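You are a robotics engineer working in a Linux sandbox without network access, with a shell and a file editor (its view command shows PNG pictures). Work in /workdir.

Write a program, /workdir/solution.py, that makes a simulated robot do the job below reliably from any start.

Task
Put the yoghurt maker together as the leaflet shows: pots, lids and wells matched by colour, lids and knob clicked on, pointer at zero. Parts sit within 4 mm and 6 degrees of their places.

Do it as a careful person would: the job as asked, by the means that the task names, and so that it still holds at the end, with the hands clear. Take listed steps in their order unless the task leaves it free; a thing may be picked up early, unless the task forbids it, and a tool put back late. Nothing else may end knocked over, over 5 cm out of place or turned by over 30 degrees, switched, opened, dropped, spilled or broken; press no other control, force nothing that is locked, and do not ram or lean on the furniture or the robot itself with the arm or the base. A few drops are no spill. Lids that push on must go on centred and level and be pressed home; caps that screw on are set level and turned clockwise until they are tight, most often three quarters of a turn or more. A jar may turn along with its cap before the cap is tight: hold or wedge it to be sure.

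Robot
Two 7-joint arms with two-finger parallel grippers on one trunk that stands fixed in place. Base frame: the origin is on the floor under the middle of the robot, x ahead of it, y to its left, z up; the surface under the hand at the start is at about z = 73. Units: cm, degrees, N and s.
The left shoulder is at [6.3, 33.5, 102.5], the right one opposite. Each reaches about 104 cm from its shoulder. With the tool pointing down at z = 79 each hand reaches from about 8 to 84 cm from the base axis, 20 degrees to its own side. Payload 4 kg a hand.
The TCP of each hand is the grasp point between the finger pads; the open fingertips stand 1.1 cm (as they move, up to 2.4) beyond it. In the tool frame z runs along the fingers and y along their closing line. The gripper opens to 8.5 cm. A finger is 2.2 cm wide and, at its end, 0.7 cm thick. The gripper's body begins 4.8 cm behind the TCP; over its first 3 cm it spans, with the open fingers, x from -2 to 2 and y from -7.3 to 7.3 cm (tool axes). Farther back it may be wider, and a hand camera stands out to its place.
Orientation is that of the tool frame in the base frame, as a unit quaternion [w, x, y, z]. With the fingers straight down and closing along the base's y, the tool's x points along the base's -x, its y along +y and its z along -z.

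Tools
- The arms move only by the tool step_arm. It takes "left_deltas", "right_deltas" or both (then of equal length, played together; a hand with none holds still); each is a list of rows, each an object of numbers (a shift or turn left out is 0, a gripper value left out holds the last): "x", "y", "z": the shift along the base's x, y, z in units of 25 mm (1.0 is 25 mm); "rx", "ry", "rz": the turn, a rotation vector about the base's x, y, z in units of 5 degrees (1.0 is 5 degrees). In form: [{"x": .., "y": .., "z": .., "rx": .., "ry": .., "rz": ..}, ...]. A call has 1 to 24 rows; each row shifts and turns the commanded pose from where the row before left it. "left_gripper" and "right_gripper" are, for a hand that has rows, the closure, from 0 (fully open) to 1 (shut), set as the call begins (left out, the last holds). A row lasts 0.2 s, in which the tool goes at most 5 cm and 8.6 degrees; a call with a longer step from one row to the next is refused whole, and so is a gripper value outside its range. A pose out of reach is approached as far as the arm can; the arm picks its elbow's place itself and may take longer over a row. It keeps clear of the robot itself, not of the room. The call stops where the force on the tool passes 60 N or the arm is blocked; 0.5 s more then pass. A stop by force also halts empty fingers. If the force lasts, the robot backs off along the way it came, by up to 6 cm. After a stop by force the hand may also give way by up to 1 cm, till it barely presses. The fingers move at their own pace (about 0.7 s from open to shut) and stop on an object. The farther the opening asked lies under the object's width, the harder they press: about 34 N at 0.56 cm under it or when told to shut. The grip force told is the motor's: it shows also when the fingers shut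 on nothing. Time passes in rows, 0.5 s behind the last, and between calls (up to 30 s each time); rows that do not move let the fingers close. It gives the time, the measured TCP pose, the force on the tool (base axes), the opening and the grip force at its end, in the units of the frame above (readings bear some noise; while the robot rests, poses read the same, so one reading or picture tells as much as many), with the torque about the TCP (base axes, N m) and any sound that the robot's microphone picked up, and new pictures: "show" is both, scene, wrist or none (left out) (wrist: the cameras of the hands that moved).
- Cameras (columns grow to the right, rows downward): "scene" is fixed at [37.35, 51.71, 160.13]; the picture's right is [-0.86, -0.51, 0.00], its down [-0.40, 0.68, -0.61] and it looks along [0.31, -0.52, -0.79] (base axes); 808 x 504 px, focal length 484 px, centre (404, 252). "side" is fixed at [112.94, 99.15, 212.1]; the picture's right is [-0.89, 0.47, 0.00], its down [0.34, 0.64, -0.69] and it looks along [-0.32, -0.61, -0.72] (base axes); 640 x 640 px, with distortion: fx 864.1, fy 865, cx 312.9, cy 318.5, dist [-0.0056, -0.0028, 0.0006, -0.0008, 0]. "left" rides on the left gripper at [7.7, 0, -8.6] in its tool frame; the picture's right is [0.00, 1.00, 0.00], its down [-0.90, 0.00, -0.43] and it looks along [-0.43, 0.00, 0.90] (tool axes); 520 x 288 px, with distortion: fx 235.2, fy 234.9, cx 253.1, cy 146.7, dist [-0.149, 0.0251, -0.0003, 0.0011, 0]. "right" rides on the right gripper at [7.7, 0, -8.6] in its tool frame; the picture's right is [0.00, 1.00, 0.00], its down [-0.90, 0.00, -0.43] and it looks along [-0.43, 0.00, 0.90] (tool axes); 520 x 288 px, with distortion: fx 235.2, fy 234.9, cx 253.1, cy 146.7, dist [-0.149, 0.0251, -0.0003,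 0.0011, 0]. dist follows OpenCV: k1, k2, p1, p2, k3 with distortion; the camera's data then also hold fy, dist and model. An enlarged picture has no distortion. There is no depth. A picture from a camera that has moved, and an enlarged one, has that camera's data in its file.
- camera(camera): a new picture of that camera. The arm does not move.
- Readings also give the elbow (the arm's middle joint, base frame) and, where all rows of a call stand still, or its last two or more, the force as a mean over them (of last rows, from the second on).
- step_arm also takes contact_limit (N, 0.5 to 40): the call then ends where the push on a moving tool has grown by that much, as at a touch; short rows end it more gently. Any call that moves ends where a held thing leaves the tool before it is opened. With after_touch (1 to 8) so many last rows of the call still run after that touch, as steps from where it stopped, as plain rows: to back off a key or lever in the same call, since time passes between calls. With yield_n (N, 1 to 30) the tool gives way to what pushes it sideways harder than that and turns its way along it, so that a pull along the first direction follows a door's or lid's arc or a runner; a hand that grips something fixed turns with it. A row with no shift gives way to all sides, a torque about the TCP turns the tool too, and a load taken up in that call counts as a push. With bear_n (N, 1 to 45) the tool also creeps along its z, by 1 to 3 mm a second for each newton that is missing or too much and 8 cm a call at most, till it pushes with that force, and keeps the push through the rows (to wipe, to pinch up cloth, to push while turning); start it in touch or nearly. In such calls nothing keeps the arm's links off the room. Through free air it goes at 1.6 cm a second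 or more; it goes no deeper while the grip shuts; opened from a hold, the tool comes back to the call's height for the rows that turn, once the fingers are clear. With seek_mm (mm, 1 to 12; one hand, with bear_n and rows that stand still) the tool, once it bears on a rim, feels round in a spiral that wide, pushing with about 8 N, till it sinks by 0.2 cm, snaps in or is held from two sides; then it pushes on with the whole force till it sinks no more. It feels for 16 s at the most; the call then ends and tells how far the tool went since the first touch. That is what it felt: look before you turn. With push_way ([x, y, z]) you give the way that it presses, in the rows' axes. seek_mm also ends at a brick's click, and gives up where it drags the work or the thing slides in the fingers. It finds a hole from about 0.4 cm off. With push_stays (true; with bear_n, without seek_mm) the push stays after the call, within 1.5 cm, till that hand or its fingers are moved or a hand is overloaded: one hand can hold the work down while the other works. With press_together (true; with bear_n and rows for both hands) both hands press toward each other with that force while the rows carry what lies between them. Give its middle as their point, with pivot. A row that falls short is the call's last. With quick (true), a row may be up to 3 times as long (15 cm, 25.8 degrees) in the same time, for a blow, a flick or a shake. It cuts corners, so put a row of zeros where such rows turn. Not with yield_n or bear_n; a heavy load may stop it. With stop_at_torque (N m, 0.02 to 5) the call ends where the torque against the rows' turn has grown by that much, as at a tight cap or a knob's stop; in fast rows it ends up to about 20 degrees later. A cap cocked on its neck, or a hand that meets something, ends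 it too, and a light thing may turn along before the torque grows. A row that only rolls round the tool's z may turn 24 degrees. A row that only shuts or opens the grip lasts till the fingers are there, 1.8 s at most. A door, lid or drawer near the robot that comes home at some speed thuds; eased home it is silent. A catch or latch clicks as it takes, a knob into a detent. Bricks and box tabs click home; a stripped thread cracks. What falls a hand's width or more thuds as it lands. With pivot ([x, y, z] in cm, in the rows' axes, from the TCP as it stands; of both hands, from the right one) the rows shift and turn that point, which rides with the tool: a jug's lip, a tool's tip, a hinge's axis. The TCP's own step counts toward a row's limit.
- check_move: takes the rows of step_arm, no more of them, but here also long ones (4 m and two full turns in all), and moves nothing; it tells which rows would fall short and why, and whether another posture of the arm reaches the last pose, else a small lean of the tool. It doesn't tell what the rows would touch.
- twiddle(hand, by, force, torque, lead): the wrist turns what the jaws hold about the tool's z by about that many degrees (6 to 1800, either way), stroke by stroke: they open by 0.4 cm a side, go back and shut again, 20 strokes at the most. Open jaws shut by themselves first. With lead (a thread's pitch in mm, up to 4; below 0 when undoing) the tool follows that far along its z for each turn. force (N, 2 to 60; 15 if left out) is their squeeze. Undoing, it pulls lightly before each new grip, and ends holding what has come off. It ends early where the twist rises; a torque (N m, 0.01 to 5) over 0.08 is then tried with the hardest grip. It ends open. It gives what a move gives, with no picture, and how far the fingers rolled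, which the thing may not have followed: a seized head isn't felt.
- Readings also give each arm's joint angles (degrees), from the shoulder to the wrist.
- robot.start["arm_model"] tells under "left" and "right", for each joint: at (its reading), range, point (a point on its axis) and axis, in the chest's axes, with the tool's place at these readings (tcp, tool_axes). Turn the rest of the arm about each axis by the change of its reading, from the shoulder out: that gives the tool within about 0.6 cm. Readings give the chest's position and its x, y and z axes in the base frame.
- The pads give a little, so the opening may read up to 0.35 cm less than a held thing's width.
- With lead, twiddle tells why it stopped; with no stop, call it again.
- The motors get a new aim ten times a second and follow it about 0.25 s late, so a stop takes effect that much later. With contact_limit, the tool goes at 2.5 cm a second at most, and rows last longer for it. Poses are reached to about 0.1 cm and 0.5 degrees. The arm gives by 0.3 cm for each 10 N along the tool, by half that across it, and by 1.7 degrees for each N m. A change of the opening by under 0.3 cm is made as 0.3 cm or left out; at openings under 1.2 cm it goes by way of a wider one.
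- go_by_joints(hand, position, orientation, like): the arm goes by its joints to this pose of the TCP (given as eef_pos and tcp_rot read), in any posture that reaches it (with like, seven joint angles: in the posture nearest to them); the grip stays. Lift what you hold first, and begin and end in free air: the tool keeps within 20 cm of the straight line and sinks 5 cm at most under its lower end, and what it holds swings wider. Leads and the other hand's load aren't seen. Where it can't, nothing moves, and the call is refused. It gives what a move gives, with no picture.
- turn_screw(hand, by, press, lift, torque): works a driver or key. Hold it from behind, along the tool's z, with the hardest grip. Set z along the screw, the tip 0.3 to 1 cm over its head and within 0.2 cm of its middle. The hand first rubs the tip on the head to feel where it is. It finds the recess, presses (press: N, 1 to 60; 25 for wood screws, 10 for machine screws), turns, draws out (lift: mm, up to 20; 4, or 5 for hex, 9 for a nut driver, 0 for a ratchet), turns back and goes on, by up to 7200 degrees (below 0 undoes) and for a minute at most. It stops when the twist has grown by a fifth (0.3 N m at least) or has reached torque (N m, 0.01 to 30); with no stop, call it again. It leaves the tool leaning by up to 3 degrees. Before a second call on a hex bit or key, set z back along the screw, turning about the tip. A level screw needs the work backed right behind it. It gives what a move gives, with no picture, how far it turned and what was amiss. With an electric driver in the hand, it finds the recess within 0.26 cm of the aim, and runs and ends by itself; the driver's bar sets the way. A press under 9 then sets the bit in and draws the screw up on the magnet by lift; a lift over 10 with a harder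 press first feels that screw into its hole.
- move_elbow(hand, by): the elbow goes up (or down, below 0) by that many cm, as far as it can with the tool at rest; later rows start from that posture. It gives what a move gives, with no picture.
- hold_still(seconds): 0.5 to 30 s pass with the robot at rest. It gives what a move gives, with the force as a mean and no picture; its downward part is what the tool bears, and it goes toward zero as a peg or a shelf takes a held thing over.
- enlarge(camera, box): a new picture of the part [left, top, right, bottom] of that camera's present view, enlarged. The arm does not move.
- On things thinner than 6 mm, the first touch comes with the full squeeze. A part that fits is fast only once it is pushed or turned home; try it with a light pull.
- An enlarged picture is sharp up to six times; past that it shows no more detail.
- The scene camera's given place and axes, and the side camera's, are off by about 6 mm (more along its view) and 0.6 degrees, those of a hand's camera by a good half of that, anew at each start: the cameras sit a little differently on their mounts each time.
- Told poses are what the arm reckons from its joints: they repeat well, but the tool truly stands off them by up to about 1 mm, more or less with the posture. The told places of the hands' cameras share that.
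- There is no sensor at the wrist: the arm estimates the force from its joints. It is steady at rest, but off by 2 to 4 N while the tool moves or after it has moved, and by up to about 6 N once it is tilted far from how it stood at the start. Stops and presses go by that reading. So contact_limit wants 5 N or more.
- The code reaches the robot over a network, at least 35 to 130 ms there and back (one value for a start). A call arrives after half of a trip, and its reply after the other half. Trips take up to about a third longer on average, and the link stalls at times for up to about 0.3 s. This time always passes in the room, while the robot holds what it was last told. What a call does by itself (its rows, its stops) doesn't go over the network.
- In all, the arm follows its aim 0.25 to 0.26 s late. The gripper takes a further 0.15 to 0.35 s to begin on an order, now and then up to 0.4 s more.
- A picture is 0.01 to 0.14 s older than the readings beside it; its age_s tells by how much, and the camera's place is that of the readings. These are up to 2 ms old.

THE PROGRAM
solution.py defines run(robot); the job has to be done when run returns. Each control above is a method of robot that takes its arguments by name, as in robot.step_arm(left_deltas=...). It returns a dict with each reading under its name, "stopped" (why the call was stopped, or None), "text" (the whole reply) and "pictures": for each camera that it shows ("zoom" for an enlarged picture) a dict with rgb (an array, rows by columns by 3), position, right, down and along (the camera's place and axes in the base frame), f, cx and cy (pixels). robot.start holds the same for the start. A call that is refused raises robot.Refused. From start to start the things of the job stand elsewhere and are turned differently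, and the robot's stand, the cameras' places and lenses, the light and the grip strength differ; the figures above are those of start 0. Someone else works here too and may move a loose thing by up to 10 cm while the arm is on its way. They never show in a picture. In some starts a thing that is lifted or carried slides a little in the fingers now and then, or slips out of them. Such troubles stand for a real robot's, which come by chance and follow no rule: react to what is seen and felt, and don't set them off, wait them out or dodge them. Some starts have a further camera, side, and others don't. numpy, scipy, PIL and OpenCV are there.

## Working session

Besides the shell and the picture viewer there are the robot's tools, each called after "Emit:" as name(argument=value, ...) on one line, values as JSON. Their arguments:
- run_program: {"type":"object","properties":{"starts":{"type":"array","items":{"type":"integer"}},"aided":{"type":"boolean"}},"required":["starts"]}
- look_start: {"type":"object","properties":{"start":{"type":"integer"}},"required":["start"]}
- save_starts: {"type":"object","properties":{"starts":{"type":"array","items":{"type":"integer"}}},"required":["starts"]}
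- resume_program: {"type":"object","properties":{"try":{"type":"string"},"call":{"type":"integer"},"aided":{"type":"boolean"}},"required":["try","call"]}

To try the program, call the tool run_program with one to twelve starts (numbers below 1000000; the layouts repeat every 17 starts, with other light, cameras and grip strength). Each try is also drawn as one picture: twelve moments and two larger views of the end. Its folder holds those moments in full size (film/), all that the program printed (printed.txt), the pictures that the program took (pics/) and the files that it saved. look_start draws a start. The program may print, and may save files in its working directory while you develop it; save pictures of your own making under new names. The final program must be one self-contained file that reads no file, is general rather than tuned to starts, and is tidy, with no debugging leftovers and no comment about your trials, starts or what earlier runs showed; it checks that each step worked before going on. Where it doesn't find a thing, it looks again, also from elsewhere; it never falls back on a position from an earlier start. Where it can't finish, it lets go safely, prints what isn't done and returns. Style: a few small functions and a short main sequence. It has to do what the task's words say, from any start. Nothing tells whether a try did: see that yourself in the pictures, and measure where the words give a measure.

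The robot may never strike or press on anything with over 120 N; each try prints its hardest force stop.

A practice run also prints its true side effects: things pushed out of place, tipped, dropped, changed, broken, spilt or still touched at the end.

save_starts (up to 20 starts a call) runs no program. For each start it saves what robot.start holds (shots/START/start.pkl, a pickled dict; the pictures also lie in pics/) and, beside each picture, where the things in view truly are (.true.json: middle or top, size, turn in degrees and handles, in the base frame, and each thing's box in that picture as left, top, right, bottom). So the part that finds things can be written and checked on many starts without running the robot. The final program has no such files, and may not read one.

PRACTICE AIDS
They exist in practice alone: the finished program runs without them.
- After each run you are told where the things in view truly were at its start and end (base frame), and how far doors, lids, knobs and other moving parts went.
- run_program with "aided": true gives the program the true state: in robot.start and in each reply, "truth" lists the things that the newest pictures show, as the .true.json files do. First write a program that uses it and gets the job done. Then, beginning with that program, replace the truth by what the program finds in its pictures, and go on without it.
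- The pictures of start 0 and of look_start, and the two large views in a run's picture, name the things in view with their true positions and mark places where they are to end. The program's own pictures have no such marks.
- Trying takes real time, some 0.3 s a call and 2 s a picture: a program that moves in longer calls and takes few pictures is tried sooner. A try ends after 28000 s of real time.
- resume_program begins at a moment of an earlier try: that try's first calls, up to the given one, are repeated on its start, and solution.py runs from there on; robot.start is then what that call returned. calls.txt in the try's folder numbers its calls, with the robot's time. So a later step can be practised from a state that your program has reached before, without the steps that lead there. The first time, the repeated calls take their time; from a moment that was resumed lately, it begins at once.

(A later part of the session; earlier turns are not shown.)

Emit:
run_program(starts=[85,89,90,92,93,95,96,97,98,99,100,101])

```text
start 85: the program ran to its end; ended at 978 s after 664 calls; force stops 0; side effects: none; picture: runs/034_start85/film.png
truly, at the start (base frame, cm): yoghurt pot middle [78.6, -34.9, 77.9], turned 106.0 degrees; yoghurt pot middle [67.9, -59.3, 75.7], turned -180.0 degrees; yoghurt pot middle [86.8, -31.1, 76.4], turned 29.0 degrees; yoghurt pot middle [66.5, -29.5, 77.9], turned -90.0 degrees; yoghurt pot middle [68.7, -38.1, 77.9], turned 146.0 degrees; yoghurt pot middle [80.9, -46.6, 77.9], turned -173.0 degrees; clear cover middle [61.7, 26.8, 79.7], turned -180.0 degrees; pot lid middle [59.4, 9.7, 75.2], turned -90.0 degrees; pot lid middle [58.0, -27.8, 75.2], turned -99.0 degrees; pot lid middle [58.2, -38.7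, 75.2], turned -69.0 degrees; pot lid middle [68.3, 9.7, 75.2], turned -90.0 degrees; pot lid middle [77.2, 9.7, 75.2], turned -90.0 degrees; pot lid middle [55.4, -51.4, 75.2], turned -167.0 degrees; timer knob middle [48.8, -6.1, 75.4], turned -111.0 degrees; yoghurt maker base middle [66.1, -9.5, 76.7], turned -90.0 degrees; yoghurt maker board middle [65.0, -9.5, 73.7], turned -90.0 degrees
truly, at the end (base frame, cm): yoghurt pot middle [72.5, -1.4, 80.5], turned 138.0 degrees; yoghurt pot middle [72.5, -9.5, 80.5], turned 170.0 degrees; yoghurt pot middle [72.5, -17.4, 80.5], turned 90.0 degrees; yoghurt pot middle [64.7, -1.5, 80.5], turned -44.0 degrees; yoghurt pot middle [64.7, -9.5, 80.5], turned -139.0 degrees; yoghurt pot middle [64.6, -17.5, 80.5], turned 171.0 degrees; clear cover middle [68.5, -9.5, 82.3], turned 91.0 degrees; pot lid middle [72.5, -1.4, 83.5], turned -120.0 degrees; pot lid middle [72.5, -9.5, 83.5], turned 6.0 degrees; pot lid middle [72.5, -17.4, 83.5], turned -68.0 degrees; pot lid middle [64.7, -1.5, 83.5], turned -75.0 degrees; pot lid middle [64.7, -9.5, 83.5], turned -105.0 degrees; pot lid middle [64.6, -17.5, 83.5], turned -107.0 degrees; timer knob middle [56.9, -17.0, 78.1], turned -89.0 degrees
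red pot: it has moved; looking again
The yoghurt maker is put together.

start 89: the program ran to its end; ended at 815 s after 576 calls; force stops 0; side effects: none; picture: runs/034_start89/film.png
truly, at the start (base frame, cm): yoghurt pot middle [74.9, -24.1, 77.9], turned -116.0 degrees; yoghurt pot middle [61.4, -34.1, 77.9], turned -134.0 degrees; yoghurt pot middle [74.8, -13.5, 77.9], turned -63.0 degrees; yoghurt pot middle [65.4, -13.8, 77.9], turned -42.0 degrees; yoghurt pot middle [64.0, -23.9, 77.9], turned 147.0 degrees; yoghurt pot middle [72.9, -36.5, 77.9], turned -137.0 degrees; clear cover middle [60.7, 47.1, 79.7], turned 40.0 degrees; pot lid middle [49.2, 26.5, 75.2], turned 0.0 degrees; pot lid middle [46.1, -14.1, 75.2], turned 68.0 degrees; pot lid middle [50.4, -25.4, 75.2], turned 31.0 degrees; pot lid middle [63.3, 24.7, 75.2], turned -90.0 degrees; pot lid middle [74.8, 25.9, 75.2], turned -84.0 degrees; pot lid middle [52.6, -34.8, 75.2], turned -104.0 degrees; timer knob middle [42.3, 13.2, 74.7], turned -30.0 degrees; yoghurt maker base middle [61.1, 5.5, 76.7], turned -90.0 degrees; yoghurt maker board middle [60.0, 5.5, 73.7], turned -90.0 degrees
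truly, at the end (base frame, cm): yoghurt pot middle [67.5, 13.5, 80.5], turned -57.0 degrees; yoghurt pot middle [67.5, 5.5, 80.5], turned -104.0 degrees; yoghurt pot middle [67.5, -2.5, 80.5], turned -63.0 degrees; yoghurt pot middle [59.7, 13.5, 80.5], turned -27.0 degrees; yoghurt pot middle [59.7, 5.4, 80.5], turned 164.0 degrees; yoghurt pot middle [59.6, -2.6, 80.5], turned -107.0 degrees; clear cover middle [63.6, 5.4, 82.3], turned -90.0 degrees; pot lid middle [67.5, 13.5, 83.5], turned -58.0 degrees; pot lid middle [67.5, 5.5, 83.5], turned 85.0 degrees; pot lid middle [67.5, -2.5, 83.5], turned 138.0 degrees; pot lid middle [59.7, 13.5, 83.5], turned 180.0 degrees; pot lid middle [59.6, 5.4, 83.5], turned -110.0 degrees; pot lid middle [59.6, -2.6, 83.5], turned -59.0 degrees; timer knob middle [51.9, -2.0, 78.1], turned -89.0 degrees
The yoghurt maker is put together.

start 90: the program ran to its end; ended at 966 s after 640 calls; force stops 0; side effects: none; picture: runs/034_start90/film.png
truly, at the start (base frame, cm): yoghurt pot middle [79.2, -21.4, 76.4], turned -12.0 degrees; yoghurt pot middle [59.2, -29.1, 77.9], turned -90.0 degrees; yoghurt pot middle [79.8, -7.2, 76.9], turned 123.0 degrees; yoghurt pot middle [61.5, -9.5, 77.9], turned -90.0 degrees; yoghurt pot middle [59.8, -18.6, 77.9], turned 85.0 degrees; yoghurt pot middle [74.9, -31.2, 77.9], turned 5.0 degrees; clear cover middle [57.0, 47.6, 79.7], turned -10.0 degrees; pot lid middle [54.5, 31.3, 75.2], turned -93.0 degrees; pot lid middle [53.6, -8.5, 75.2], turned 115.0 degrees; pot lid middle [51.5, -18.0, 75.2], turned -90.0 degrees; pot lid middle [63.3, 29.7, 75.2], turned -90.0 degrees; pot lid middle [72.2, 29.7, 75.2], turned -90.0 degrees; pot lid middle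 [50.5, -30.0, 75.2], turned 50.0 degrees; timer knob middle [45.2, 15.3, 75.4], turned -26.0 degrees; yoghurt maker base middle [61.1, 10.5, 76.7], turned -90.0 degrees; yoghurt maker board middle [60.0, 10.5, 73.7], turned -90.0 degrees
truly, at the end (base frame, cm): yoghurt pot middle [67.4, 18.4, 80.5], turned 78.0 degrees; yoghurt pot middle [67.4, 10.5, 80.5], turned -6.0 degrees; yoghurt pot middle [67.4, 2.4, 80.5], turned 92.0 degrees; yoghurt pot middle [59.6, 18.4, 80.5], turned -90.0 degrees; yoghurt pot middle [59.5, 10.5, 80.5], turned 100.0 degrees; yoghurt pot middle [59.7, 2.5, 80.5], turned 35.0 degrees; clear cover middle [63.4, 10.4, 82.3], turned -90.0 degrees; pot lid middle [67.4, 18.4, 83.5], turned -167.0 degrees; pot lid middle [67.4, 10.5, 83.5], turned 134.0 degrees; pot lid middle [67.4, 2.4, 83.5], turned -88.0 degrees; pot lid middle [59.6, 18.4, 83.5], turned 169.0 degrees; pot lid middle [59.5, 10.5, 83.5], turned -164.0 degrees; pot lid middle [59.7, 2.5, 83.5], turned 92.0 degrees; timer knob middle [51.9, 3.0, 78.1], turned -89.0 degrees; yoghurt maker base middle [61.1, 10.5, 76.7], turned -90.0 degrees
yellow pot: it has moved; looking again
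The yoghurt maker is put together.

start 92: the program ran to its end; ended at 910 s after 625 calls; force stops 0; side effects: none; picture: runs/034_start92/film.png
truly, at the start (base frame, cm): yoghurt pot middle [64.5, -20.1, 77.9], turned -171.0 degrees; yoghurt pot middle [56.5, -31.5, 77.9], turned -90.0 degrees; yoghurt pot middle [74.9, -17.6, 76.4], turned -177.0 degrees; yoghurt pot middle [55.4, -14.9, 77.9], turned -31.0 degrees; yoghurt pot middle [56.5, -23.0, 77.9], turned -90.0 degrees; yoghurt pot middle [67.0, -35.7, 77.9], turned -145.0 degrees; clear cover middle [52.7, 43.6, 79.7], turned 89.0 degrees; pot lid middle [49.4, 24.7, 75.2], turned -90.0 degrees; pot lid middle [46.5, -14.5, 75.2], turned -90.0 degrees; pot lid middle [46.5, -23.0, 75.2], turned -90.0 degrees; pot lid middle [58.3, 24.7, 75.2], turned -90.0 degrees; pot lid middle [67.2, 24.7, 75.2], turned -90.0 degrees; pot lid middle [47.3, -36.9, 75.2], turned 127.0 degrees; timer knob middle [36.7, 11.2, 74.5], turned -92.0 degrees; yoghurt maker base middle [56.1, 5.5, 76.7], turned -90.0 degrees; yoghurt maker board middle [55.0, 5.5, 73.7], turned -90.0 degrees
truly, at the end (base frame, cm): yoghurt pot middle [62.4, 13.5, 80.5], turned -140.0 degrees; yoghurt pot middle [62.5, 5.5, 80.5], turned -75.0 degrees; yoghurt pot middle [62.5, -2.5, 80.5], turned -162.0 degrees; yoghurt pot middle [54.6, 13.5, 80.5], turned -30.0 degrees; yoghurt pot middle [54.7, 5.6, 80.5], turned -105.0 degrees; yoghurt pot middle [54.6, -2.5, 80.5], turned -115.0 degrees; clear cover middle [58.7, 5.4, 82.3], turned 90.0 degrees; pot lid middle [62.4, 13.5, 83.5], turned -89.0 degrees; pot lid middle [62.5, 5.5, 83.5], turned 1.0 degrees; pot lid middle [62.5, -2.5, 83.5], turned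 -91.0 degrees; pot lid middle [54.6, 13.5, 83.5], turned 162.0 degrees; pot lid middle [54.7, 5.6, 83.5], turned 180.0 degrees; pot lid middle [54.6, -2.5, 83.5], turned 176.0 degrees; timer knob middle [46.9, -2.0, 78.1], turned -90.0 degrees
The yoghurt maker is put together.

start 93: the program ran to its end; ended at 999 s after 690 calls; force stops 0; side effects: none; picture: runs/034_start93/film.png
truly, at the start (base frame, cm): yoghurt pot middle [66.5, -26.6, 77.9], turned -104.0 degrees; yoghurt pot middle [64.3, -34.3, 77.9], turned -98.0 degrees; yoghurt pot middle [79.0, -18.9, 75.7], turned -98.0 degrees; yoghurt pot middle [59.7, -18.0, 77.9], turned 5.0 degrees; yoghurt pot middle [54.1, -27.9, 77.9], turned -2.0 degrees; yoghurt pot middle [78.5, -37.1, 75.7], turned 87.0 degrees; clear cover middle [51.2, 46.6, 79.7], turned 85.0 degrees; pot lid middle [49.4, 24.7, 75.2], turned -90.0 degrees; pot lid middle [46.5, -14.5, 75.2], turned -90.0 degrees; pot lid middle [46.5, -23.0, 75.2], turned -90.0 degrees; pot lid middle [58.3, 24.7, 75.2], turned -90.0 degrees; pot lid middle [67.1, 29.5, 75.2], turned -156.0 degrees; pot lid middle [48.2, -36.4, 75.2], turned 18.0 degrees; timer knob middle [36.7, 20.0, 74.5], turned -90.0 degrees; yoghurt maker base middle [56.1, 5.5, 76.7], turned -90.0 degrees; yoghurt maker board middle [55.0, 5.5, 73.7], turned -90.0 degrees
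truly, at the end (base frame, cm): yoghurt pot middle [62.4, 13.6, 80.5], turned -59.0 degrees; yoghurt pot middle [62.4, 5.6, 80.5], turned -67.0 degrees; yoghurt pot middle [62.5, -2.4, 80.5], turned -105.0 degrees; yoghurt pot middle [54.6, 13.6, 80.5], turned 50.0 degrees; yoghurt pot middle [54.6, 5.5, 80.5], turned 27.0 degrees; yoghurt pot middle [54.6, -2.4, 80.5], turned 149.0 degrees; clear cover middle [58.4, 5.5, 82.3], turned 90.0 degrees; pot lid middle [62.4, 13.6, 83.5], turned -105.0 degrees; pot lid middle [62.4, 5.6, 83.5], turned -149.0 degrees; pot lid middle [62.5, -2.4, 83.5], turned 0.0 degrees; pot lid middle [54.6, 13.6, 83.5], turned 160.0 degrees; pot lid middle [54.6, 5.5, 83.5], turned 159.0 degrees; pot lid middle [54.6, -2.4, 83.5], turned 62.0 degrees; timer knob middle [46.9, -2.0, 78.1], turned -90.0 degrees
The yoghurt maker is put together.

start 95: the program ran to its end; ended at 1102 s after 784 calls; force stops 0; side effects: none; picture: runs/034_start95/film.png
truly, at the start (base frame, cm): yoghurt pot middle [79.8, -20.5, 77.9], turned 28.0 degrees; yoghurt pot middle [66.5, -26.5, 77.9], turned -90.0 degrees; yoghurt pot middle [77.6, -7.4, 77.9], turned 105.0 degrees; yoghurt pot middle [66.5, -9.5, 77.9], turned -90.0 degrees; yoghurt pot middle [68.0, -18.3, 77.9], turned -72.0 degrees; yoghurt pot middle [75.2, -31.3, 77.9], turned 16.0 degrees; clear cover middle [67.1, 53.1, 79.7], turned 139.0 degrees; pot lid middle [56.1, 31.8, 75.2], turned 17.0 degrees; pot lid middle [56.5, -9.5, 75.2], turned -90.0 degrees; pot lid middle [56.5, -18.0, 75.2], turned -90.0 degrees; pot lid middle [68.1, 31.8, 75.2], turned 66.0 degrees; pot lid middle [78.0, 32.6, 75.2], turned 103.0 degrees; pot lid middle [54.9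, -33.3, 74.9], turned 167.0 degrees; timer knob middle [50.3, 22.1, 75.4], turned -24.0 degrees; yoghurt maker base middle [66.1, 10.5, 76.7], turned -90.0 degrees; yoghurt maker board middle [65.0, 10.5, 73.7], turned -90.0 degrees
truly, at the end (base frame, cm): yoghurt pot middle [72.4, 18.6, 80.5], turned 100.0 degrees; yoghurt pot middle [72.4, 10.5, 80.5], turned -7.0 degrees; yoghurt pot middle [72.5, 2.5, 80.5], turned 107.0 degrees; yoghurt pot middle [64.6, 18.6, 80.5], turned -105.0 degrees; yoghurt pot middle [64.7, 10.6, 80.5], turned -73.0 degrees; yoghurt pot middle [64.6, 2.5, 80.5], turned 45.0 degrees; clear cover middle [68.6, 10.6, 82.3], turned 90.0 degrees; pot lid middle [72.4, 18.6, 83.5], turned -97.0 degrees; pot lid middle [72.4, 10.5, 83.5], turned -89.0 degrees; pot lid middle [72.5, 2.5, 83.5], turned -75.0 degrees; pot lid middle [64.6, 18.6, 83.5], turned -8.0 degrees; pot lid middle [64.7, 10.6, 83.5], turned 62.0 degrees; pot lid middle [64.6, 2.5, 83.5], turned -67.0 degrees; timer knob middle [56.9, 3.0, 78.1], turned -89.0 degrees
yellow pot: it slipped out of the fingers; looking again
yellow pot: it has moved; looking again
red lid: it slipped out of the fingers; looking again
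purple lid: it slipped out of the fingers; looking again
The yoghurt maker is put together.

start 96: the program ran to its end; ended at 238 s after 223 calls; force stops 0; side effects: none; picture: runs/034_start96/film.png
truly, at the start (base frame, cm): yoghurt pot middle [64.8, -28.9, 77.9], turned 60.0 degrees; yoghurt pot middle [48.8, -49.5, 75.7], turned 176.0 degrees; yoghurt pot middle [60.3, -18.4, 77.9], turned -91.0 degrees; yoghurt pot middle [53.3, -18.9, 77.9], turned -94.0 degrees; yoghurt pot middle [52.6, -28.7, 77.9], turned 39.0 degrees; yoghurt pot middle [60.5, -36.5, 77.9], turned -90.0 degrees; clear cover middle [44.2, 38.6, 79.7], turned 86.0 degrees; pot lid middle [40.7, 21.1, 75.2], turned -180.0 degrees; pot lid middle [44.8, -19.6, 75.2], turned 94.0 degrees; pot lid middle [41.5, -28.0, 75.2], turned -90.0 degrees; pot lid middle [53.3, 19.7, 75.2], turned -90.0 degrees; pot lid middle [62.2, 19.7, 75.2], turned -90.0 degrees; pot lid middle [38.5, -42.4, 75.2], turned 61.0 degrees; timer knob middle [35.8, 14.3, 75.4], turned 100.0 degrees; yoghurt maker base middle [51.1, 0.5, 76.7], turned -90.0 degrees; yoghurt maker board middle [50.0, 0.5, 73.7], turned -90.0 degrees
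truly, at the end (base frame, cm): yoghurt pot middle [64.8, -28.9, 77.9], turned 60.0 degrees; yoghurt pot middle [48.8, -49.5, 75.7], turned 176.0 degrees; yoghurt pot middle [60.3, -18.4, 77.9], turned -91.0 degrees; yoghurt pot middle [53.3, -18.9, 77.9], turned -94.0 degrees; yoghurt pot middle [52.6, -28.7, 77.9], turned 39.0 degrees; yoghurt pot middle [60.5, -36.5, 77.9], turned -90.0 degrees; clear cover middle [44.2, 38.6, 79.7], turned 86.0 degrees; pot lid middle [40.7, 21.1, 75.2], turned -180.0 degrees; pot lid middle [44.8, -19.6, 75.2], turned 94.0 degrees; pot lid middle [41.5, -28.0, 75.2], turned -90.0 degrees; pot lid middle [53.3, 19.7, 75.2], turned -90.0 degrees; pot lid middle [62.2, 19.7, 75.2], turned -90.0 degrees; pot lid middle [38.5, -42.4, 75.2], turned 61.0 degrees; timer knob middle [35.8, 14.3, 75.4], turned 100.0 degrees; yoghurt maker base middle [51.1, 0.5, 76.7], turned -90.0 degrees; yoghurt maker board middle [50.0, 0.5, 73.7], turned -90.0 degrees
green pot: the right arm fell short; looking again
green pot: the right arm fell short; looking again
green pot: the right arm fell short; looking again
green pot: the right arm fell short; looking again
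green pot: the right arm fell short; looking again
green pot: the right arm fell short; looking again
green pot: the right arm fell short; looking again
green pot: the right arm fell short; looking again
green pot: the right arm fell short; looking again
green pot: the right arm fell short; looking again
any')
                                        ^^^^^^^^^^^^^^^^^^^^^^^^^^^^^^
RuntimeError: too many

start 97: the program ran to its end; ended at 252 s after 229 calls; force stops 0; side effects: none; picture: runs/034_start97/film.png
truly, at the start (base frame, cm): yoghurt pot middle [81.8, -33.0, 76.4], turned 147.0 degrees; yoghurt pot middle [61.5, -41.5, 77.9], turned -90.0 degrees; yoghurt pot middle [79.2, -22.4, 76.4], turned -68.0 degrees; yoghurt pot middle [61.5, -24.5, 77.9], turned -90.0 degrees; yoghurt pot middle [61.5, -33.0, 77.9], turned -90.0 degrees; yoghurt pot middle [74.3, -41.6, 77.9], turned -46.0 degrees; clear cover middle [60.2, 39.4, 79.6], turned -41.0 degrees; pot lid middle [46.9, 16.5, 75.2], turned 101.0 degrees; pot lid middle [51.5, -24.5, 75.2], turned -90.0 degrees; pot lid middle [51.5, -33.0, 75.2], turned -90.0 degrees; pot lid middle [63.3, 14.7, 75.2], turned -90.0 degrees; pot lid middle [72.2, 14.7, 75.2], turned -90.0 degrees; pot lid middle [51.5, -41.5, 75.2], turned -90.0 degrees; timer knob middle [44.4, -0.2, 75.4], turned 52.0 degrees; yoghurt maker base middle [61.1, -4.5, 76.7], turned -90.0 degrees; yoghurt maker board middle [60.0, -4.5, 73.7], turned -90.0 degrees
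truly, at the end (base frame, cm): yoghurt pot middle [81.8, -33.0, 76.4], turned 147.0 degrees; yoghurt pot middle [61.5, -41.5, 77.9], turned -90.0 degrees; yoghurt pot middle [79.2, -22.4, 76.4], turned -68.0 degrees; yoghurt pot middle [61.5, -24.5, 77.9], turned -90.0 degrees; yoghurt pot middle [61.5, -33.0, 77.9], turned -90.0 degrees; yoghurt pot middle [74.3, -41.6, 77.9], turned -46.0 degrees; clear cover middle [60.2, 39.4, 79.6], turned -41.0 degrees; pot lid middle [46.9, 16.5, 75.2], turned 101.0 degrees; pot lid middle [51.5, -24.5, 75.2], turned -90.0 degrees; pot lid middle [51.5, -33.0, 75.2], turned -90.0 degrees; pot lid middle [63.3, 14.7, 75.2], turned -90.0 degrees; pot lid middle [72.2, 14.7, 75.2], turned -90.0 degrees; pot lid middle [51.5, -41.5, 75.2], turned -90.0 degrees; timer knob middle [44.4, -0.2, 75.4], turned 52.0 degrees; yoghurt maker base middle [61.1, -4.5, 76.7], turned -90.0 degrees; yoghurt maker board middle [60.0, -4.5, 73.7], turned -90.0 degrees
green pot: the right arm fell short; looking again
green pot: the right arm fell short; looking again
green pot: the right arm fell short; looking again
green pot: the right arm fell short; looking again
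green pot: the right arm fell short; looking again
green pot: the right arm fell short; looking again
green pot: the right arm fell short; looking again
green pot: the right arm fell short; looking again
green pot: the right arm fell short; looking again
green pot: the right arm fell short; looking again
any')
                                        ^^^^^^^^^^^^^^^^^^^^^^^^^^^^^^
RuntimeError: too many

start 98: the program ran to its end; ended at 978 s after 702 calls; force stops 0; side effects: none; picture: runs/034_start98/film.png
truly, at the start (base frame, cm): yoghurt pot middle [70.9, -19.1, 77.9], turned 122.0 degrees; yoghurt pot middle [56.5, -31.5, 77.9], turned -90.0 degrees; yoghurt pot middle [74.7, -8.5, 77.0], turned 73.0 degrees; yoghurt pot middle [56.5, -14.5, 77.9], turned -90.0 degrees; yoghurt pot middle [56.7, -21.8, 77.9], turned -18.0 degrees; yoghurt pot middle [65.9, -34.3, 77.9], turned 117.0 degrees; clear cover middle [59.9, 38.5, 79.7], turned -178.0 degrees; pot lid middle [49.4, 24.7, 75.2], turned -90.0 degrees; pot lid middle [46.5, -14.5, 75.2], turned -90.0 degrees; pot lid middle [46.5, -23.0, 75.2], turned -90.0 degrees; pot lid middle [58.3, 24.7, 75.2], turned -90.0 degrees; pot lid middle [67.2, 24.7, 75.2], turned -90.0 degrees; pot lid middle [46.5, -31.5, 75.2], turned -90.0 degrees; timer knob middle [36.6, 15.7, 74.5], turned -91.0 degrees; yoghurt maker base middle [56.1, 5.5, 76.7], turned -90.0 degrees; yoghurt maker board middle [55.0, 5.5, 73.7], turned -90.0 degrees
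truly, at the end (base frame, cm): yoghurt pot middle [62.4, 13.5, 80.5], turned -157.0 degrees; yoghurt pot middle [62.5, 5.6, 80.5], turned 15.0 degrees; yoghurt pot middle [62.4, -2.6, 80.5], turned 163.0 degrees; yoghurt pot middle [54.6, 13.6, 80.5], turned -89.0 degrees; yoghurt pot middle [54.6, 5.6, 80.5], turned -33.0 degrees; yoghurt pot middle [54.7, -2.5, 80.5], turned 133.0 degrees; clear cover middle [58.6, 5.7, 82.3], turned 90.0 degrees; pot lid middle [62.4, 13.5, 83.5], turned -135.0 degrees; pot lid middle [62.5, 5.6, 83.5], turned 2.0 degrees; pot lid middle [62.4, -2.6, 83.5], turned -90.0 degrees; pot lid middle [54.6, 13.6, 83.5], turned 152.0 degrees; pot lid middle [54.6, 5.6, 83.5], turned -62.0 degrees; pot lid middle [54.7, -2.5, 83.5], turned -44.0 degrees; timer knob middle [46.9, -2.0, 78.1], turned -88.0 degrees
red lid: it has moved; looking again
cover: it slipped out of the fingers; looking again
The yoghurt maker is put together.

start 99: the program ran to its end; ended at 1053 s after 713 calls; force stops 0; side effects: none; picture: runs/034_start99/film.png
truly, at the start (base frame, cm): yoghurt pot middle [74.9, -21.8, 77.9], turned -168.0 degrees; yoghurt pot middle [66.5, -31.7, 77.9], turned 97.0 degrees; yoghurt pot middle [73.9, -12.8, 77.9], turned -122.0 degrees; yoghurt pot middle [61.5, -14.5, 77.9], turned -90.0 degrees; yoghurt pot middle [61.5, -23.0, 77.9], turned -90.0 degrees; yoghurt pot middle [75.8, -31.2, 77.9], turned 69.0 degrees; clear cover middle [62.0, 47.2, 79.7], turned 138.0 degrees; pot lid middle [54.4, 24.7, 75.2], turned -90.0 degrees; pot lid middle [47.0, -12.1, 75.2], turned 177.0 degrees; pot lid middle [53.2, -23.2, 75.2], turned 136.0 degrees; pot lid middle [64.2, 23.8, 75.2],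 turned -19.0 degrees; pot lid middle [72.2, 24.7, 75.2], turned -90.0 degrees; pot lid middle [53.1, -32.7, 75.2], turned 43.0 degrees; timer knob middle [42.1, 14.2, 74.5], turned 86.0 degrees; yoghurt maker base middle [61.1, 5.5, 76.7], turned -90.0 degrees; yoghurt maker board middle [60.0, 5.5, 73.7], turned -90.0 degrees
truly, at the end (base frame, cm): yoghurt pot middle [67.3, 13.5, 80.5], turned -93.0 degrees; yoghurt pot middle [67.5, 5.5, 80.5], turned 157.0 degrees; yoghurt pot middle [67.4, -2.5, 80.5], turned -137.0 degrees; yoghurt pot middle [59.6, 13.4, 80.5], turned -107.0 degrees; yoghurt pot middle [59.6, 5.5, 80.5], turned -86.0 degrees; yoghurt pot middle [59.7, -2.5, 80.5], turned 24.0 degrees; clear cover middle [63.4, 5.4, 82.3], turned 90.0 degrees; pot lid middle [67.3, 13.5, 83.5], turned -104.0 degrees; pot lid middle [67.5, 5.5, 83.5], turned -154.0 degrees; pot lid middle [67.4, -2.5, 83.5], turned -136.0 degrees; pot lid middle [59.6, 13.4, 83.5], turned -125.0 degrees; pot lid middle [59.6, 5.5, 83.5], turned -90.0 degrees; pot lid middle [59.7, -2.5, 83.5], turned 88.0 degrees; timer knob middle [51.9, -2.0, 78.1], turned -90.0 degrees
purple pot: it has moved; looking again
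blue pot: it slipped out of the fingers; looking again
knob: it slipped out of the fingers; looking again
The yoghurt maker is put together.

start 100: the program ran to its end; ended at 855 s after 590 calls; force stops 0; side effects: none; picture: runs/034_start100/film.png
truly, at the start (base frame, cm): yoghurt pot middle [73.2, -19.1, 75.7], turned 89.0 degrees; yoghurt pot middle [51.5, -29.8, 77.9], turned 19.0 degrees; yoghurt pot middle [65.2, -8.5, 77.9], turned 62.0 degrees; yoghurt pot middle [51.5, -9.5, 77.9], turned -90.0 degrees; yoghurt pot middle [51.5, -18.0, 77.9], turned -90.0 degrees; yoghurt pot middle [65.3, -26.5, 77.9], turned 179.0 degrees; clear cover middle [49.7, 51.8, 79.7], turned -5.0 degrees; pot lid middle [44.4, 29.7, 75.2], turned -90.0 degrees; pot lid middle [41.5, -9.5, 75.2], turned -90.0 degrees; pot lid middle [39.0, -20.1, 75.2], turned -107.0 degrees; pot lid middle [53.3, 29.7, 75.2], turned -90.0 degrees; pot lid middle [57.6, 37.6, 75.2], turned -179.0 degrees; pot lid middle [41.6, -29.9, 75.2], turned 15.0 degrees; timer knob middle [34.6, 29.7, 75.4], turned -61.0 degrees; yoghurt maker base middle [51.1, 10.5, 76.7], turned -90.0 degrees; yoghurt maker board middle [50.0, 10.5, 73.7], turned -90.0 degrees
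truly, at the end (base frame, cm): yoghurt pot middle [57.4, 18.6, 80.5], turned 118.0 degrees; yoghurt pot middle [57.4, 10.6, 80.5], turned 139.0 degrees; yoghurt pot middle [57.5, 2.5, 80.5], turned 62.0 degrees; yoghurt pot middle [49.7, 18.5, 80.5], turned -105.0 degrees; yoghurt pot middle [49.6, 10.6, 80.5], turned -90.0 degrees; yoghurt pot middle [49.6, 2.6, 80.5], turned -151.0 degrees; clear cover middle [53.5, 10.5, 82.3], turned -90.0 degrees; pot lid middle [57.4, 18.6, 83.5], turned -105.0 degrees; pot lid middle [57.4, 10.6, 83.5], turned -103.0 degrees; pot lid middle [57.5, 2.5, 83.5], turned 149.0 degrees; pot lid middle [49.7, 18.5, 83.5], turned -180.0 degrees; pot lid middle [49.6, 10.6, 83.5], turned 62.0 degrees; pot lid middle [49.6, 2.6, 83.5], turned 32.0 degrees; timer knob middle [41.9, 3.0, 78.1], turned -90.0 degrees; yoghurt maker base middle [51.1, 10.5, 76.7], turned -90.0 degrees; yoghurt maker board middle [50.0, 10.5, 73.7], turned -90.0 degrees
The yoghurt maker is put together.

start 101: the program ran to its end; ended at 772 s after 549 calls; force stops 0; side effects: none; picture: runs/034_start101/film.png
truly, at the start (base frame, cm): yoghurt pot middle [69.8, -27.7, 77.0], turned -127.0 degrees; yoghurt pot middle [51.5, -31.5, 77.9], turned -90.0 degrees; yoghurt pot middle [60.9, -18.1, 77.9], turned 140.0 degrees; yoghurt pot middle [51.5, -14.5, 77.9], turned -90.0 degrees; yoghurt pot middle [51.5, -23.0, 77.9], turned -90.0 degrees; yoghurt pot middle [61.7, -37.4, 77.9], turned 15.0 degrees; clear cover middle [50.1, 47.2, 79.7], turned 38.0 degrees; pot lid middle [44.8, 27.0, 75.2], turned 99.0 degrees; pot lid middle [41.5, -14.5, 75.2], turned -90.0 degrees; pot lid middle [41.5, -23.0, 75.2], turned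 -90.0 degrees; pot lid middle [53.3, 24.7, 75.2], turned -90.0 degrees; pot lid middle [63.9, 26.8, 75.2], turned -125.0 degrees; pot lid middle [42.5, -36.7, 75.2], turned -160.0 degrees; timer knob middle [34.6, 21.9, 75.4], turned 85.0 degrees; yoghurt maker base middle [51.1, 5.5, 76.7], turned -90.0 degrees; yoghurt maker board middle [50.0, 5.5, 73.7], turned -90.0 degrees
truly, at the end (base frame, cm): yoghurt pot middle [57.4, 13.6, 80.5], turned -67.0 degrees; yoghurt pot middle [57.5, 5.5, 80.5], turned -75.0 degrees; yoghurt pot middle [57.4, -2.4, 80.5], turned 155.0 degrees; yoghurt pot middle [49.6, 13.5, 80.5], turned -75.0 degrees; yoghurt pot middle [49.6, 5.5, 80.5], turned -90.0 degrees; yoghurt pot middle [49.7, -2.5, 80.5], turned 44.0 degrees; clear cover middle [53.5, 5.4, 82.3], turned -90.0 degrees; pot lid middle [57.4, 13.6, 83.5], turned 82.0 degrees; pot lid middle [57.5, 5.5, 83.5], turned -74.0 degrees; pot lid middle [57.4, -2.4, 83.5], turned -29.0 degrees; pot lid middle [49.6, 13.5, 83.5], turned 167.0 degrees; pot lid middle [49.6, 5.5, 83.5], turned -128.0 degrees; pot lid middle [49.7, -2.5, 83.5], turned -130.0 degrees; timer knob middle [41.9, -2.0, 78.1], turned -90.0 degrees
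The yoghurt maker is put together.
```

```bash
cd /workdir/runs; for s in 96 97; do echo == $s; ls 034_start$s; head -8 034_start$s/log.txt | cut -c1-200; head -50 034_start$s/moves.txt | cut -c1-160; done
```

```text
== 96
calls.txt
film
film.png
log.txt
moves.txt
pics
printed.txt
solution.py
views.pkl
[ 39    44] learn_maker  RAISED Setback('the right arm fell short') best 0.00
[ 39    44] survey  RAISED Setback('the right arm fell short') best 0.00
[ 39    44] PRINT green pot: the right arm fell short; looking again
[ 60    64] learn_maker  RAISED Setback('the right arm fell short') best 0.00
[ 60    64] survey  RAISED Setback('the right arm fell short') best 0.00
[ 60    64] PRINT green pot: the right arm fell short; looking again
[ 79    84] learn_maker  RAISED Setback('the right arm fell short') best 0.00
[ 79    84] survey  RAISED Setback('the right arm fell short') best 0.00
1 1 ('learn_maker', None) left [44.9, 15.81, 104.01] J [4.3, 18.9, -26.8, 87.1, 8.6, 76.1, 116.3] n 4
2 3 ('learn_maker', None) left [44.85, 21.34, 103.82] J [1.3, 15.4, -19.8, 91.0, 5.3, 74.5, 95.3] n 4
3 4 ('learn_maker', None) left [44.9, 26.85, 103.62] J [-1.5, 13.3, -12.9, 93.5, 2.9, 73.5, 74.1] n 4
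4 5 ('learn_maker', None) left [44.96, 32.44, 103.41] J [-4.3, 12.5, -5.9, 94.6, 1.1, 73.0, 52.8] n 4
5 7 ('learn_maker', None) left [45.03, 37.84, 103.17] J [-6.6, 12.6, 0.9, 94.8, -0.2, 72.4, 30.7] n 4
6 8 ('learn_maker', None) left [45.0, 42.01, 103.02] J [-8.6, 13.6, 6.1, 93.8, -1.8, 72.6, 14.9] n 3
7 9 ('learn_maker', None) right [41.06, -35.66, 108.39] J [113.4, -37.3, 75.0, 95.2, 36.0, 94.7, 141.5] n 1
8 10 ('learn_maker', None) right [41.88, -36.43, 107.65] J [111.3, -31.0, 83.8, 95.1, 30.8, 88.8, 119.2] n 4
9 move_elbow right [115.2, -13.2, 110.2, 95.0, 12.6, 80.5, 142.1]
10 13 ('learn_maker', None) right [42.77, -37.21, 106.88] J [122.0, -12.9, 120.2, 94.5, 11.1, 79.1, 114.1] n 4
11 14 ('learn_maker', None) right [43.56, -37.93, 106.17] J [127.6, -13.5, 127.8, 93.9, 10.6, 78.2, 84.5] n 4
12 16 ('learn_maker', None) right [44.41, -38.71, 105.35] J [132.6, -14.1, 134.5, 93.5, 10.2, 76.8, 55.1] n 4
13 17 ('learn_maker', None) right [45.26, -39.42, 104.53] J [137.0, -15.0, 140.8, 93.0, 9.7, 75.6, 25.4] n 4
14 18 ('learn_maker', None) right [45.9, -39.99, 104.06] J [140.5, -15.7, 145.7, 92.2, 9.0, 75.0, 3.5] n 3
16 20 ('learn_maker', None) right [61.06, -40.02, 104.0] J [143.1, -20.0, 146.2, 92.4, 11.4, 46.3, 1.2] n 4
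18 21 ('learn_maker', None) right [60.94, -25.53, 103.87] J [157.0, -21.3, 138.0, 93.1, 26.9, 48.4, -28.0] n 4
19 move_elbow right [166.4, -18.9, 152.4, 92.9, 18.2, 46.3, -20.8]
20 23 ('learn_maker', None) right [60.99, -22.11, 103.95] J [167.9, -20.8, 147.0, 91.5, 24.6, 48.4, -29.7] n 1
22 25 ('learn_maker', None) right [60.98, -7.55, 104.05] J [175.4, -36.3, 120.0, 80.4, 53.6, 67.4, -61.6] n 4
23 move_elbow right [175.3, -36.3, 120.0, 80.6, 53.4, 67.2, -61.4]
24 27 ('learn_maker', None) right [60.95, -4.4, 104.01] J [175.3, -52.4, 93.5, 76.7, 76.3, 87.3, -71.7] n 1
25 move_elbow right [175.4, -52.4, 93.7, 76.7, 76.3, 87.4, -71.8]
27 29 ('learn_maker', None) right [46.05, -4.08, 104.08] J [174.2, -48.3, 86.5, 85.4, 59.3, 94.6, -82.4] n 4
28 move_elbow right [175.1, -36.5, 104.4, 85.1, 45.1, 82.1, -71.9]
30 33 ('learn_maker', None) right [46.04, -21.98, 104.0] J [143.4, -37.8, 93.0, 91.3, 37.8, 87.0, -51.6] n 4
31 move_elbow right [164.3, -17.8, 142.2, 90.5, 11.1, 75.5, -23.2]
33 39 ('learn_maker', None) right [44.9, -5.52, 100.57] J [175.3, -43.6, 94.1, 95.2, 60.3, 87.4, -94.2] n 4
34 move_elbow right [175.2, -43.7, 94.1, 95.2, 60.3, 87.4, -94.2]
35 41 ('learn_maker', None) right [45.04, -5.5, 100.68] J [175.3, -43.7, 94.1, 94.9, 60.3, 87.5, -93.9] n 2
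36 move_elbow right [175.2, -42.8, 95.1, 94.8, 59.5, 86.7, -93.2]
37 43 ('learn_maker', None) right [45.12, -5.47, 100.75] J [175.4, -42.9, 95.2, 94.6, 59.6, 86.7, -93.2] n 3
38 43 ('learn_maker', None) right [45.18, -5.39, 100.71] J [175.3, -42.8, 95.2, 94.8, 59.7, 86.3, -93.9] n 3
39 44 ('learn_maker', None) right [45.26, -5.31, 100.71] J [175.5, -42.8, 95.3, 94.7, 59.8, 86.3, -93.8] n 3
40 45 ('learn_maker', None) right [45.25, -5.31, 100.7] J [175.4, -42.9, 95.3, 94.7, 59.8, 86.3, -93.8] n 1
41 46 ('learn_maker', None) right [45.67, -21.47, 102.45] J [143.2, -44.7, 79.5, 100.8, 52.3, 88.6, -79.0] n 4
42 move_elbow right [154.6, -14.9, 127.0, 100.6, 19.6, 64.9, -44.2]
43 50 ('learn_maker', None) right [46.03, -37.63, 104.06] J [131.5, -18.0, 128.3, 93.5, 14.3, 75.0, -19.2] n 4
44 move_elbow right [145.7, -14.7, 148.5, 92.9, 7.9, 74.2, -12.2]
46 53 ('learn_maker', None) right [61.02, -37.52, 104.0] J [145.8, -19.6, 145.7, 92.9, 13.1, 46.4, -17.0] n 4
48 54 ('learn_maker', None) right [61.09, -19.62, 103.95] J [163.1, -24.8, 133.1, 90.1, 35.5, 53.0, -54.5] n 4
49 move_elbow right [169.0, -22.5, 143.1, 90.0, 28.9, 50.6, -49.1]
51 58 ('learn_maker', None) right [61.08, -5.22, 103.99] J [175.3, -44.9, 105.9, 77.6, 66.0, 77.8, -82.0] n 4
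52 move_elbow right [175.3, -44.9, 105.9, 77.6, 66.0, 77.7, -82.0]
53 59 ('learn_maker', None) right [61.08, -4.4, 103.97] J [175.4, -52.3, 94.0, 76.6, 76.2, 87.1, -85.5] n 1
54 move_elbow right [175.4, -52.2, 94.0, 76.6, 76.2, 87.1, -85.5]
56 61 ('learn_maker', None) right [58.2, -4.0, 104.03] J [175.1, -52.5, 90.7, 78.5, 74.6, 89.9, -88.1] n 4
57 move_elbow right [175.1, -50.1, 94.5, 78.4, 71.4, 86.9, -86.9]
58 63 ('learn_maker', None) right [57.25, -3.91, 104.04] J [175.2, -49.7, 94.2, 79.0, 70.4, 87.4, -87.6] n 4
59 64 ('learn_maker', None) right [55.39, -3.71, 104.06] J [175.1, -49.2, 93.4, 79.8, 68.0, 88.3, -88.6] n 4
60 64 ('learn_maker', None) right [54.57, -3.52, 104.15] J [175.5, -49.0, 93.2, 79.5, 66.8, 89.1, -89.2] n 4
== 97
calls.txt
film
film.png
log.txt
moves.txt
pics
printed.txt
solution.py
views.pkl
[ 37    43] learn_maker  RAISED Setback('the right arm fell short') best 0.00
[ 37    43] survey  RAISED Setback('the right arm fell short') best 0.00
[ 37    43] PRINT green pot: the right arm fell short; looking again
[ 60    68] learn_maker  RAISED Setback('the right arm fell short') best 0.00
[ 60    68] survey  RAISED Setback('the right arm fell short') best 0.00
[ 60    68] PRINT green pot: the right arm fell short; looking again
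[ 79    88] learn_maker  RAISED Setback('the right arm fell short') best 0.00
[ 79    88] survey  RAISED Setback('the right arm fell short') best 0.00
1 1 ('learn_maker', None) left [45.13, 14.34, 106.73] J [15.5, 17.8, -13.8, 81.7, 4.2, 81.0, 119.2] n 4
2 3 ('learn_maker', None) left [45.08, 20.17, 105.93] J [12.4, 14.7, -7.2, 87.1, 1.8, 78.5, 97.5] n 4
3 4 ('learn_maker', None) left [45.02, 25.93, 105.13] J [9.5, 12.6, -0.7, 91.2, 0.1, 76.3, 75.9] n 4
4 5 ('learn_maker', None) left [44.94, 31.78, 104.28] J [6.1, 11.9, 5.8, 93.7, -1.5, 74.7, 54.6] n 4
5 7 ('learn_maker', None) left [44.93, 37.55, 103.52] J [2.9, 12.5, 12.5, 94.5, -3.1, 73.5, 33.4] n 4
6 8 ('learn_maker', None) left [44.93, 41.96, 102.94] J [0.7, 13.9, 17.6, 94.1, -4.2, 73.0, 17.3] n 3
7 9 ('learn_maker', None) right [43.03, -33.1, 109.91] J [120.3, -35.0, 80.3, 89.7, 34.6, 95.9, 141.7] n 1
8 10 ('learn_maker', None) right [43.55, -34.39, 108.89] J [118.2, -29.7, 88.7, 90.4, 29.7, 90.6, 119.1] n 4
9 move_elbow right [143.1, -9.8, 142.1, 90.0, 6.1, 82.3, 147.3]
10 14 ('learn_maker', None) right [44.05, -35.53, 107.75] J [142.7, -11.1, 143.1, 90.7, 6.7, 80.7, 116.9] n 4
11 15 ('learn_maker', None) right [44.58, -36.69, 106.76] J [142.7, -12.4, 144.6, 90.9, 7.1, 79.4, 87.2] n 4
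12 17 ('learn_maker', None) right [45.08, -37.92, 105.71] J [142.9, -13.4, 146.4, 91.6, 7.4, 77.5, 57.2] n 4
13 18 ('learn_maker', None) right [45.61, -39.15, 104.63] J [140.8, -14.9, 145.2, 92.0, 8.5, 76.0, 26.6] n 4
14 19 ('learn_maker', None) right [46.02, -40.07, 103.97] J [141.8, -15.7, 147.4, 92.1, 8.6, 74.8, 4.1] n 3
16 21 ('learn_maker', None) right [61.05, -39.91, 103.93] J [142.7, -20.1, 145.6, 92.5, 11.6, 46.3, 1.0] n 4
18 22 ('learn_maker', None) right [60.91, -21.94, 103.97] J [162.3, -22.7, 137.4, 91.2, 30.7, 51.0, -34.5] n 4
19 move_elbow right [171.1, -20.2, 151.4, 91.0, 22.0, 48.4, -27.3]
21 27 ('learn_maker', None) right [60.95, -4.25, 103.9] J [175.3, -52.3, 93.8, 77.1, 76.4, 86.8, -72.7] n 4
22 move_elbow right [175.3, -52.2, 93.8, 77.1, 76.3, 86.7, -72.7]
24 29 ('learn_maker', None) right [60.96, -4.28, 103.93] J [175.3, -52.2, 93.8, 77.1, 76.3, 86.7, -72.7] n 4
25 move_elbow right [175.3, -52.2, 93.8, 77.1, 76.3, 86.7, -72.7]
26 31 ('learn_maker', None) right [45.98, -4.01, 104.03] J [174.2, -48.3, 86.9, 85.0, 58.6, 94.3, -81.6] n 5
28 33 ('learn_maker', None) right [46.03, -22.03, 103.98] J [145.9, -52.0, 76.0, 91.3, 50.8, 99.9, -65.7] n 4
29 move_elbow right [160.8, -18.5, 137.2, 90.8, 12.7, 75.6, -25.4]
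31 38 ('learn_maker', None) right [50.8, -8.28, 100.21] J [175.2, -35.3, 113.0, 92.1, 53.1, 74.4, -85.1] n 4
32 move_elbow right [175.2, -35.2, 113.0, 92.2, 53.1, 74.2, -85.0]
33 40 ('learn_maker', None) right [51.27, -6.53, 99.74] J [175.3, -49.4, 94.2, 91.5, 70.3, 90.2, -98.0] n 2
34 move_elbow right [175.3, -49.3, 94.2, 91.5, 70.4, 90.3, -98.0]
35 42 ('learn_maker', None) right [51.37, -6.52, 99.72] J [175.4, -49.2, 94.4, 91.7, 70.6, 90.0, -98.8] n 3
36 42 ('learn_maker', None) right [51.47, -6.47, 99.75] J [175.5, -49.3, 94.5, 91.5, 70.7, 90.1, -98.7] n 3
37 43 ('learn_maker', None) right [51.59, -6.35, 99.74] J [175.3, -49.3, 94.5, 91.7, 70.9, 89.5, -99.4] n 3
38 44 ('learn_maker', None) right [51.59, -6.36, 99.72] J [175.3, -49.3, 94.5, 91.7, 70.9, 89.5, -99.4] n 1
39 45 ('learn_maker', None) right [48.79, -22.08, 101.93] J [145.8, -50.3, 77.6, 99.0, 60.1, 92.9, -84.0] n 4
40 move_elbow right [172.8, -14.4, 151.3, 98.2, 15.6, 60.8, -41.3]
41 51 ('learn_maker', None) right [46.05, -37.57, 104.02] J [137.6, -16.5, 136.8, 93.1, 11.6, 74.8, -16.1] n 4
43 53 ('learn_maker', None) right [61.04, -37.64, 104.08] J [140.8, -21.0, 138.3, 92.9, 17.5, 47.1, -20.3] n 4
44 move_elbow right [152.4, -18.5, 155.5, 92.6, 7.0, 45.9, -11.5]
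46 56 ('learn_maker', None) right [61.1, -23.23, 104.02] J [159.7, -22.9, 136.2, 91.2, 30.2, 51.0, -47.0] n 4
47 move_elbow right [166.4, -20.8, 146.8, 91.1, 23.7, 49.1, -41.7]
48 58 ('learn_maker', None) right [61.07, -19.63, 103.97] J [168.5, -23.0, 142.0, 89.5, 29.6, 51.6, -49.9] n 1
49 move_elbow right [168.5, -23.0, 142.0, 89.4, 29.6, 51.7, -49.9]
51 62 ('learn_maker', None) right [61.05, -5.15, 103.99] J [175.3, -46.0, 104.0, 77.4, 67.8, 79.4, -82.8] n 4
52 move_elbow right [175.4, -46.0, 104.0, 77.4, 67.7, 79.4, -82.8]
53 64 ('learn_maker', None) right [61.03, -4.52, 103.99] J [175.4, -53.5, 91.9, 76.8, 78.1, 88.9, -86.3] n 1
54 move_elbow right [175.4, -52.0, 94.1, 76.7, 76.2, 87.2, -85.7]
56 65 ('learn_maker', None) right [58.29, -4.1, 103.98] J [175.3, -49.7, 95.3, 78.4, 71.0, 86.5, -87.0] n 4
57 move_elbow right [175.3, -49.7, 95.3, 78.3, 71.0, 86.6, -86.9]
58 67 ('learn_maker', None) right [56.18, -3.79, 104.04] J [175.1, -49.1, 94.2, 79.4, 68.5, 87.5, -87.7] n 4
59 68 ('learn_maker', None) right [55.2, -3.65, 104.13] J [175.3, -48.8, 93.9, 79.6, 67.2, 88.2, -88.6] n 4
60 68 ('learn_maker', None) right [54.32, -3.54, 104.18] J [175.2, -48.4, 93.6, 80.2, 66.2, 88.4, -89.7] n 4
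```

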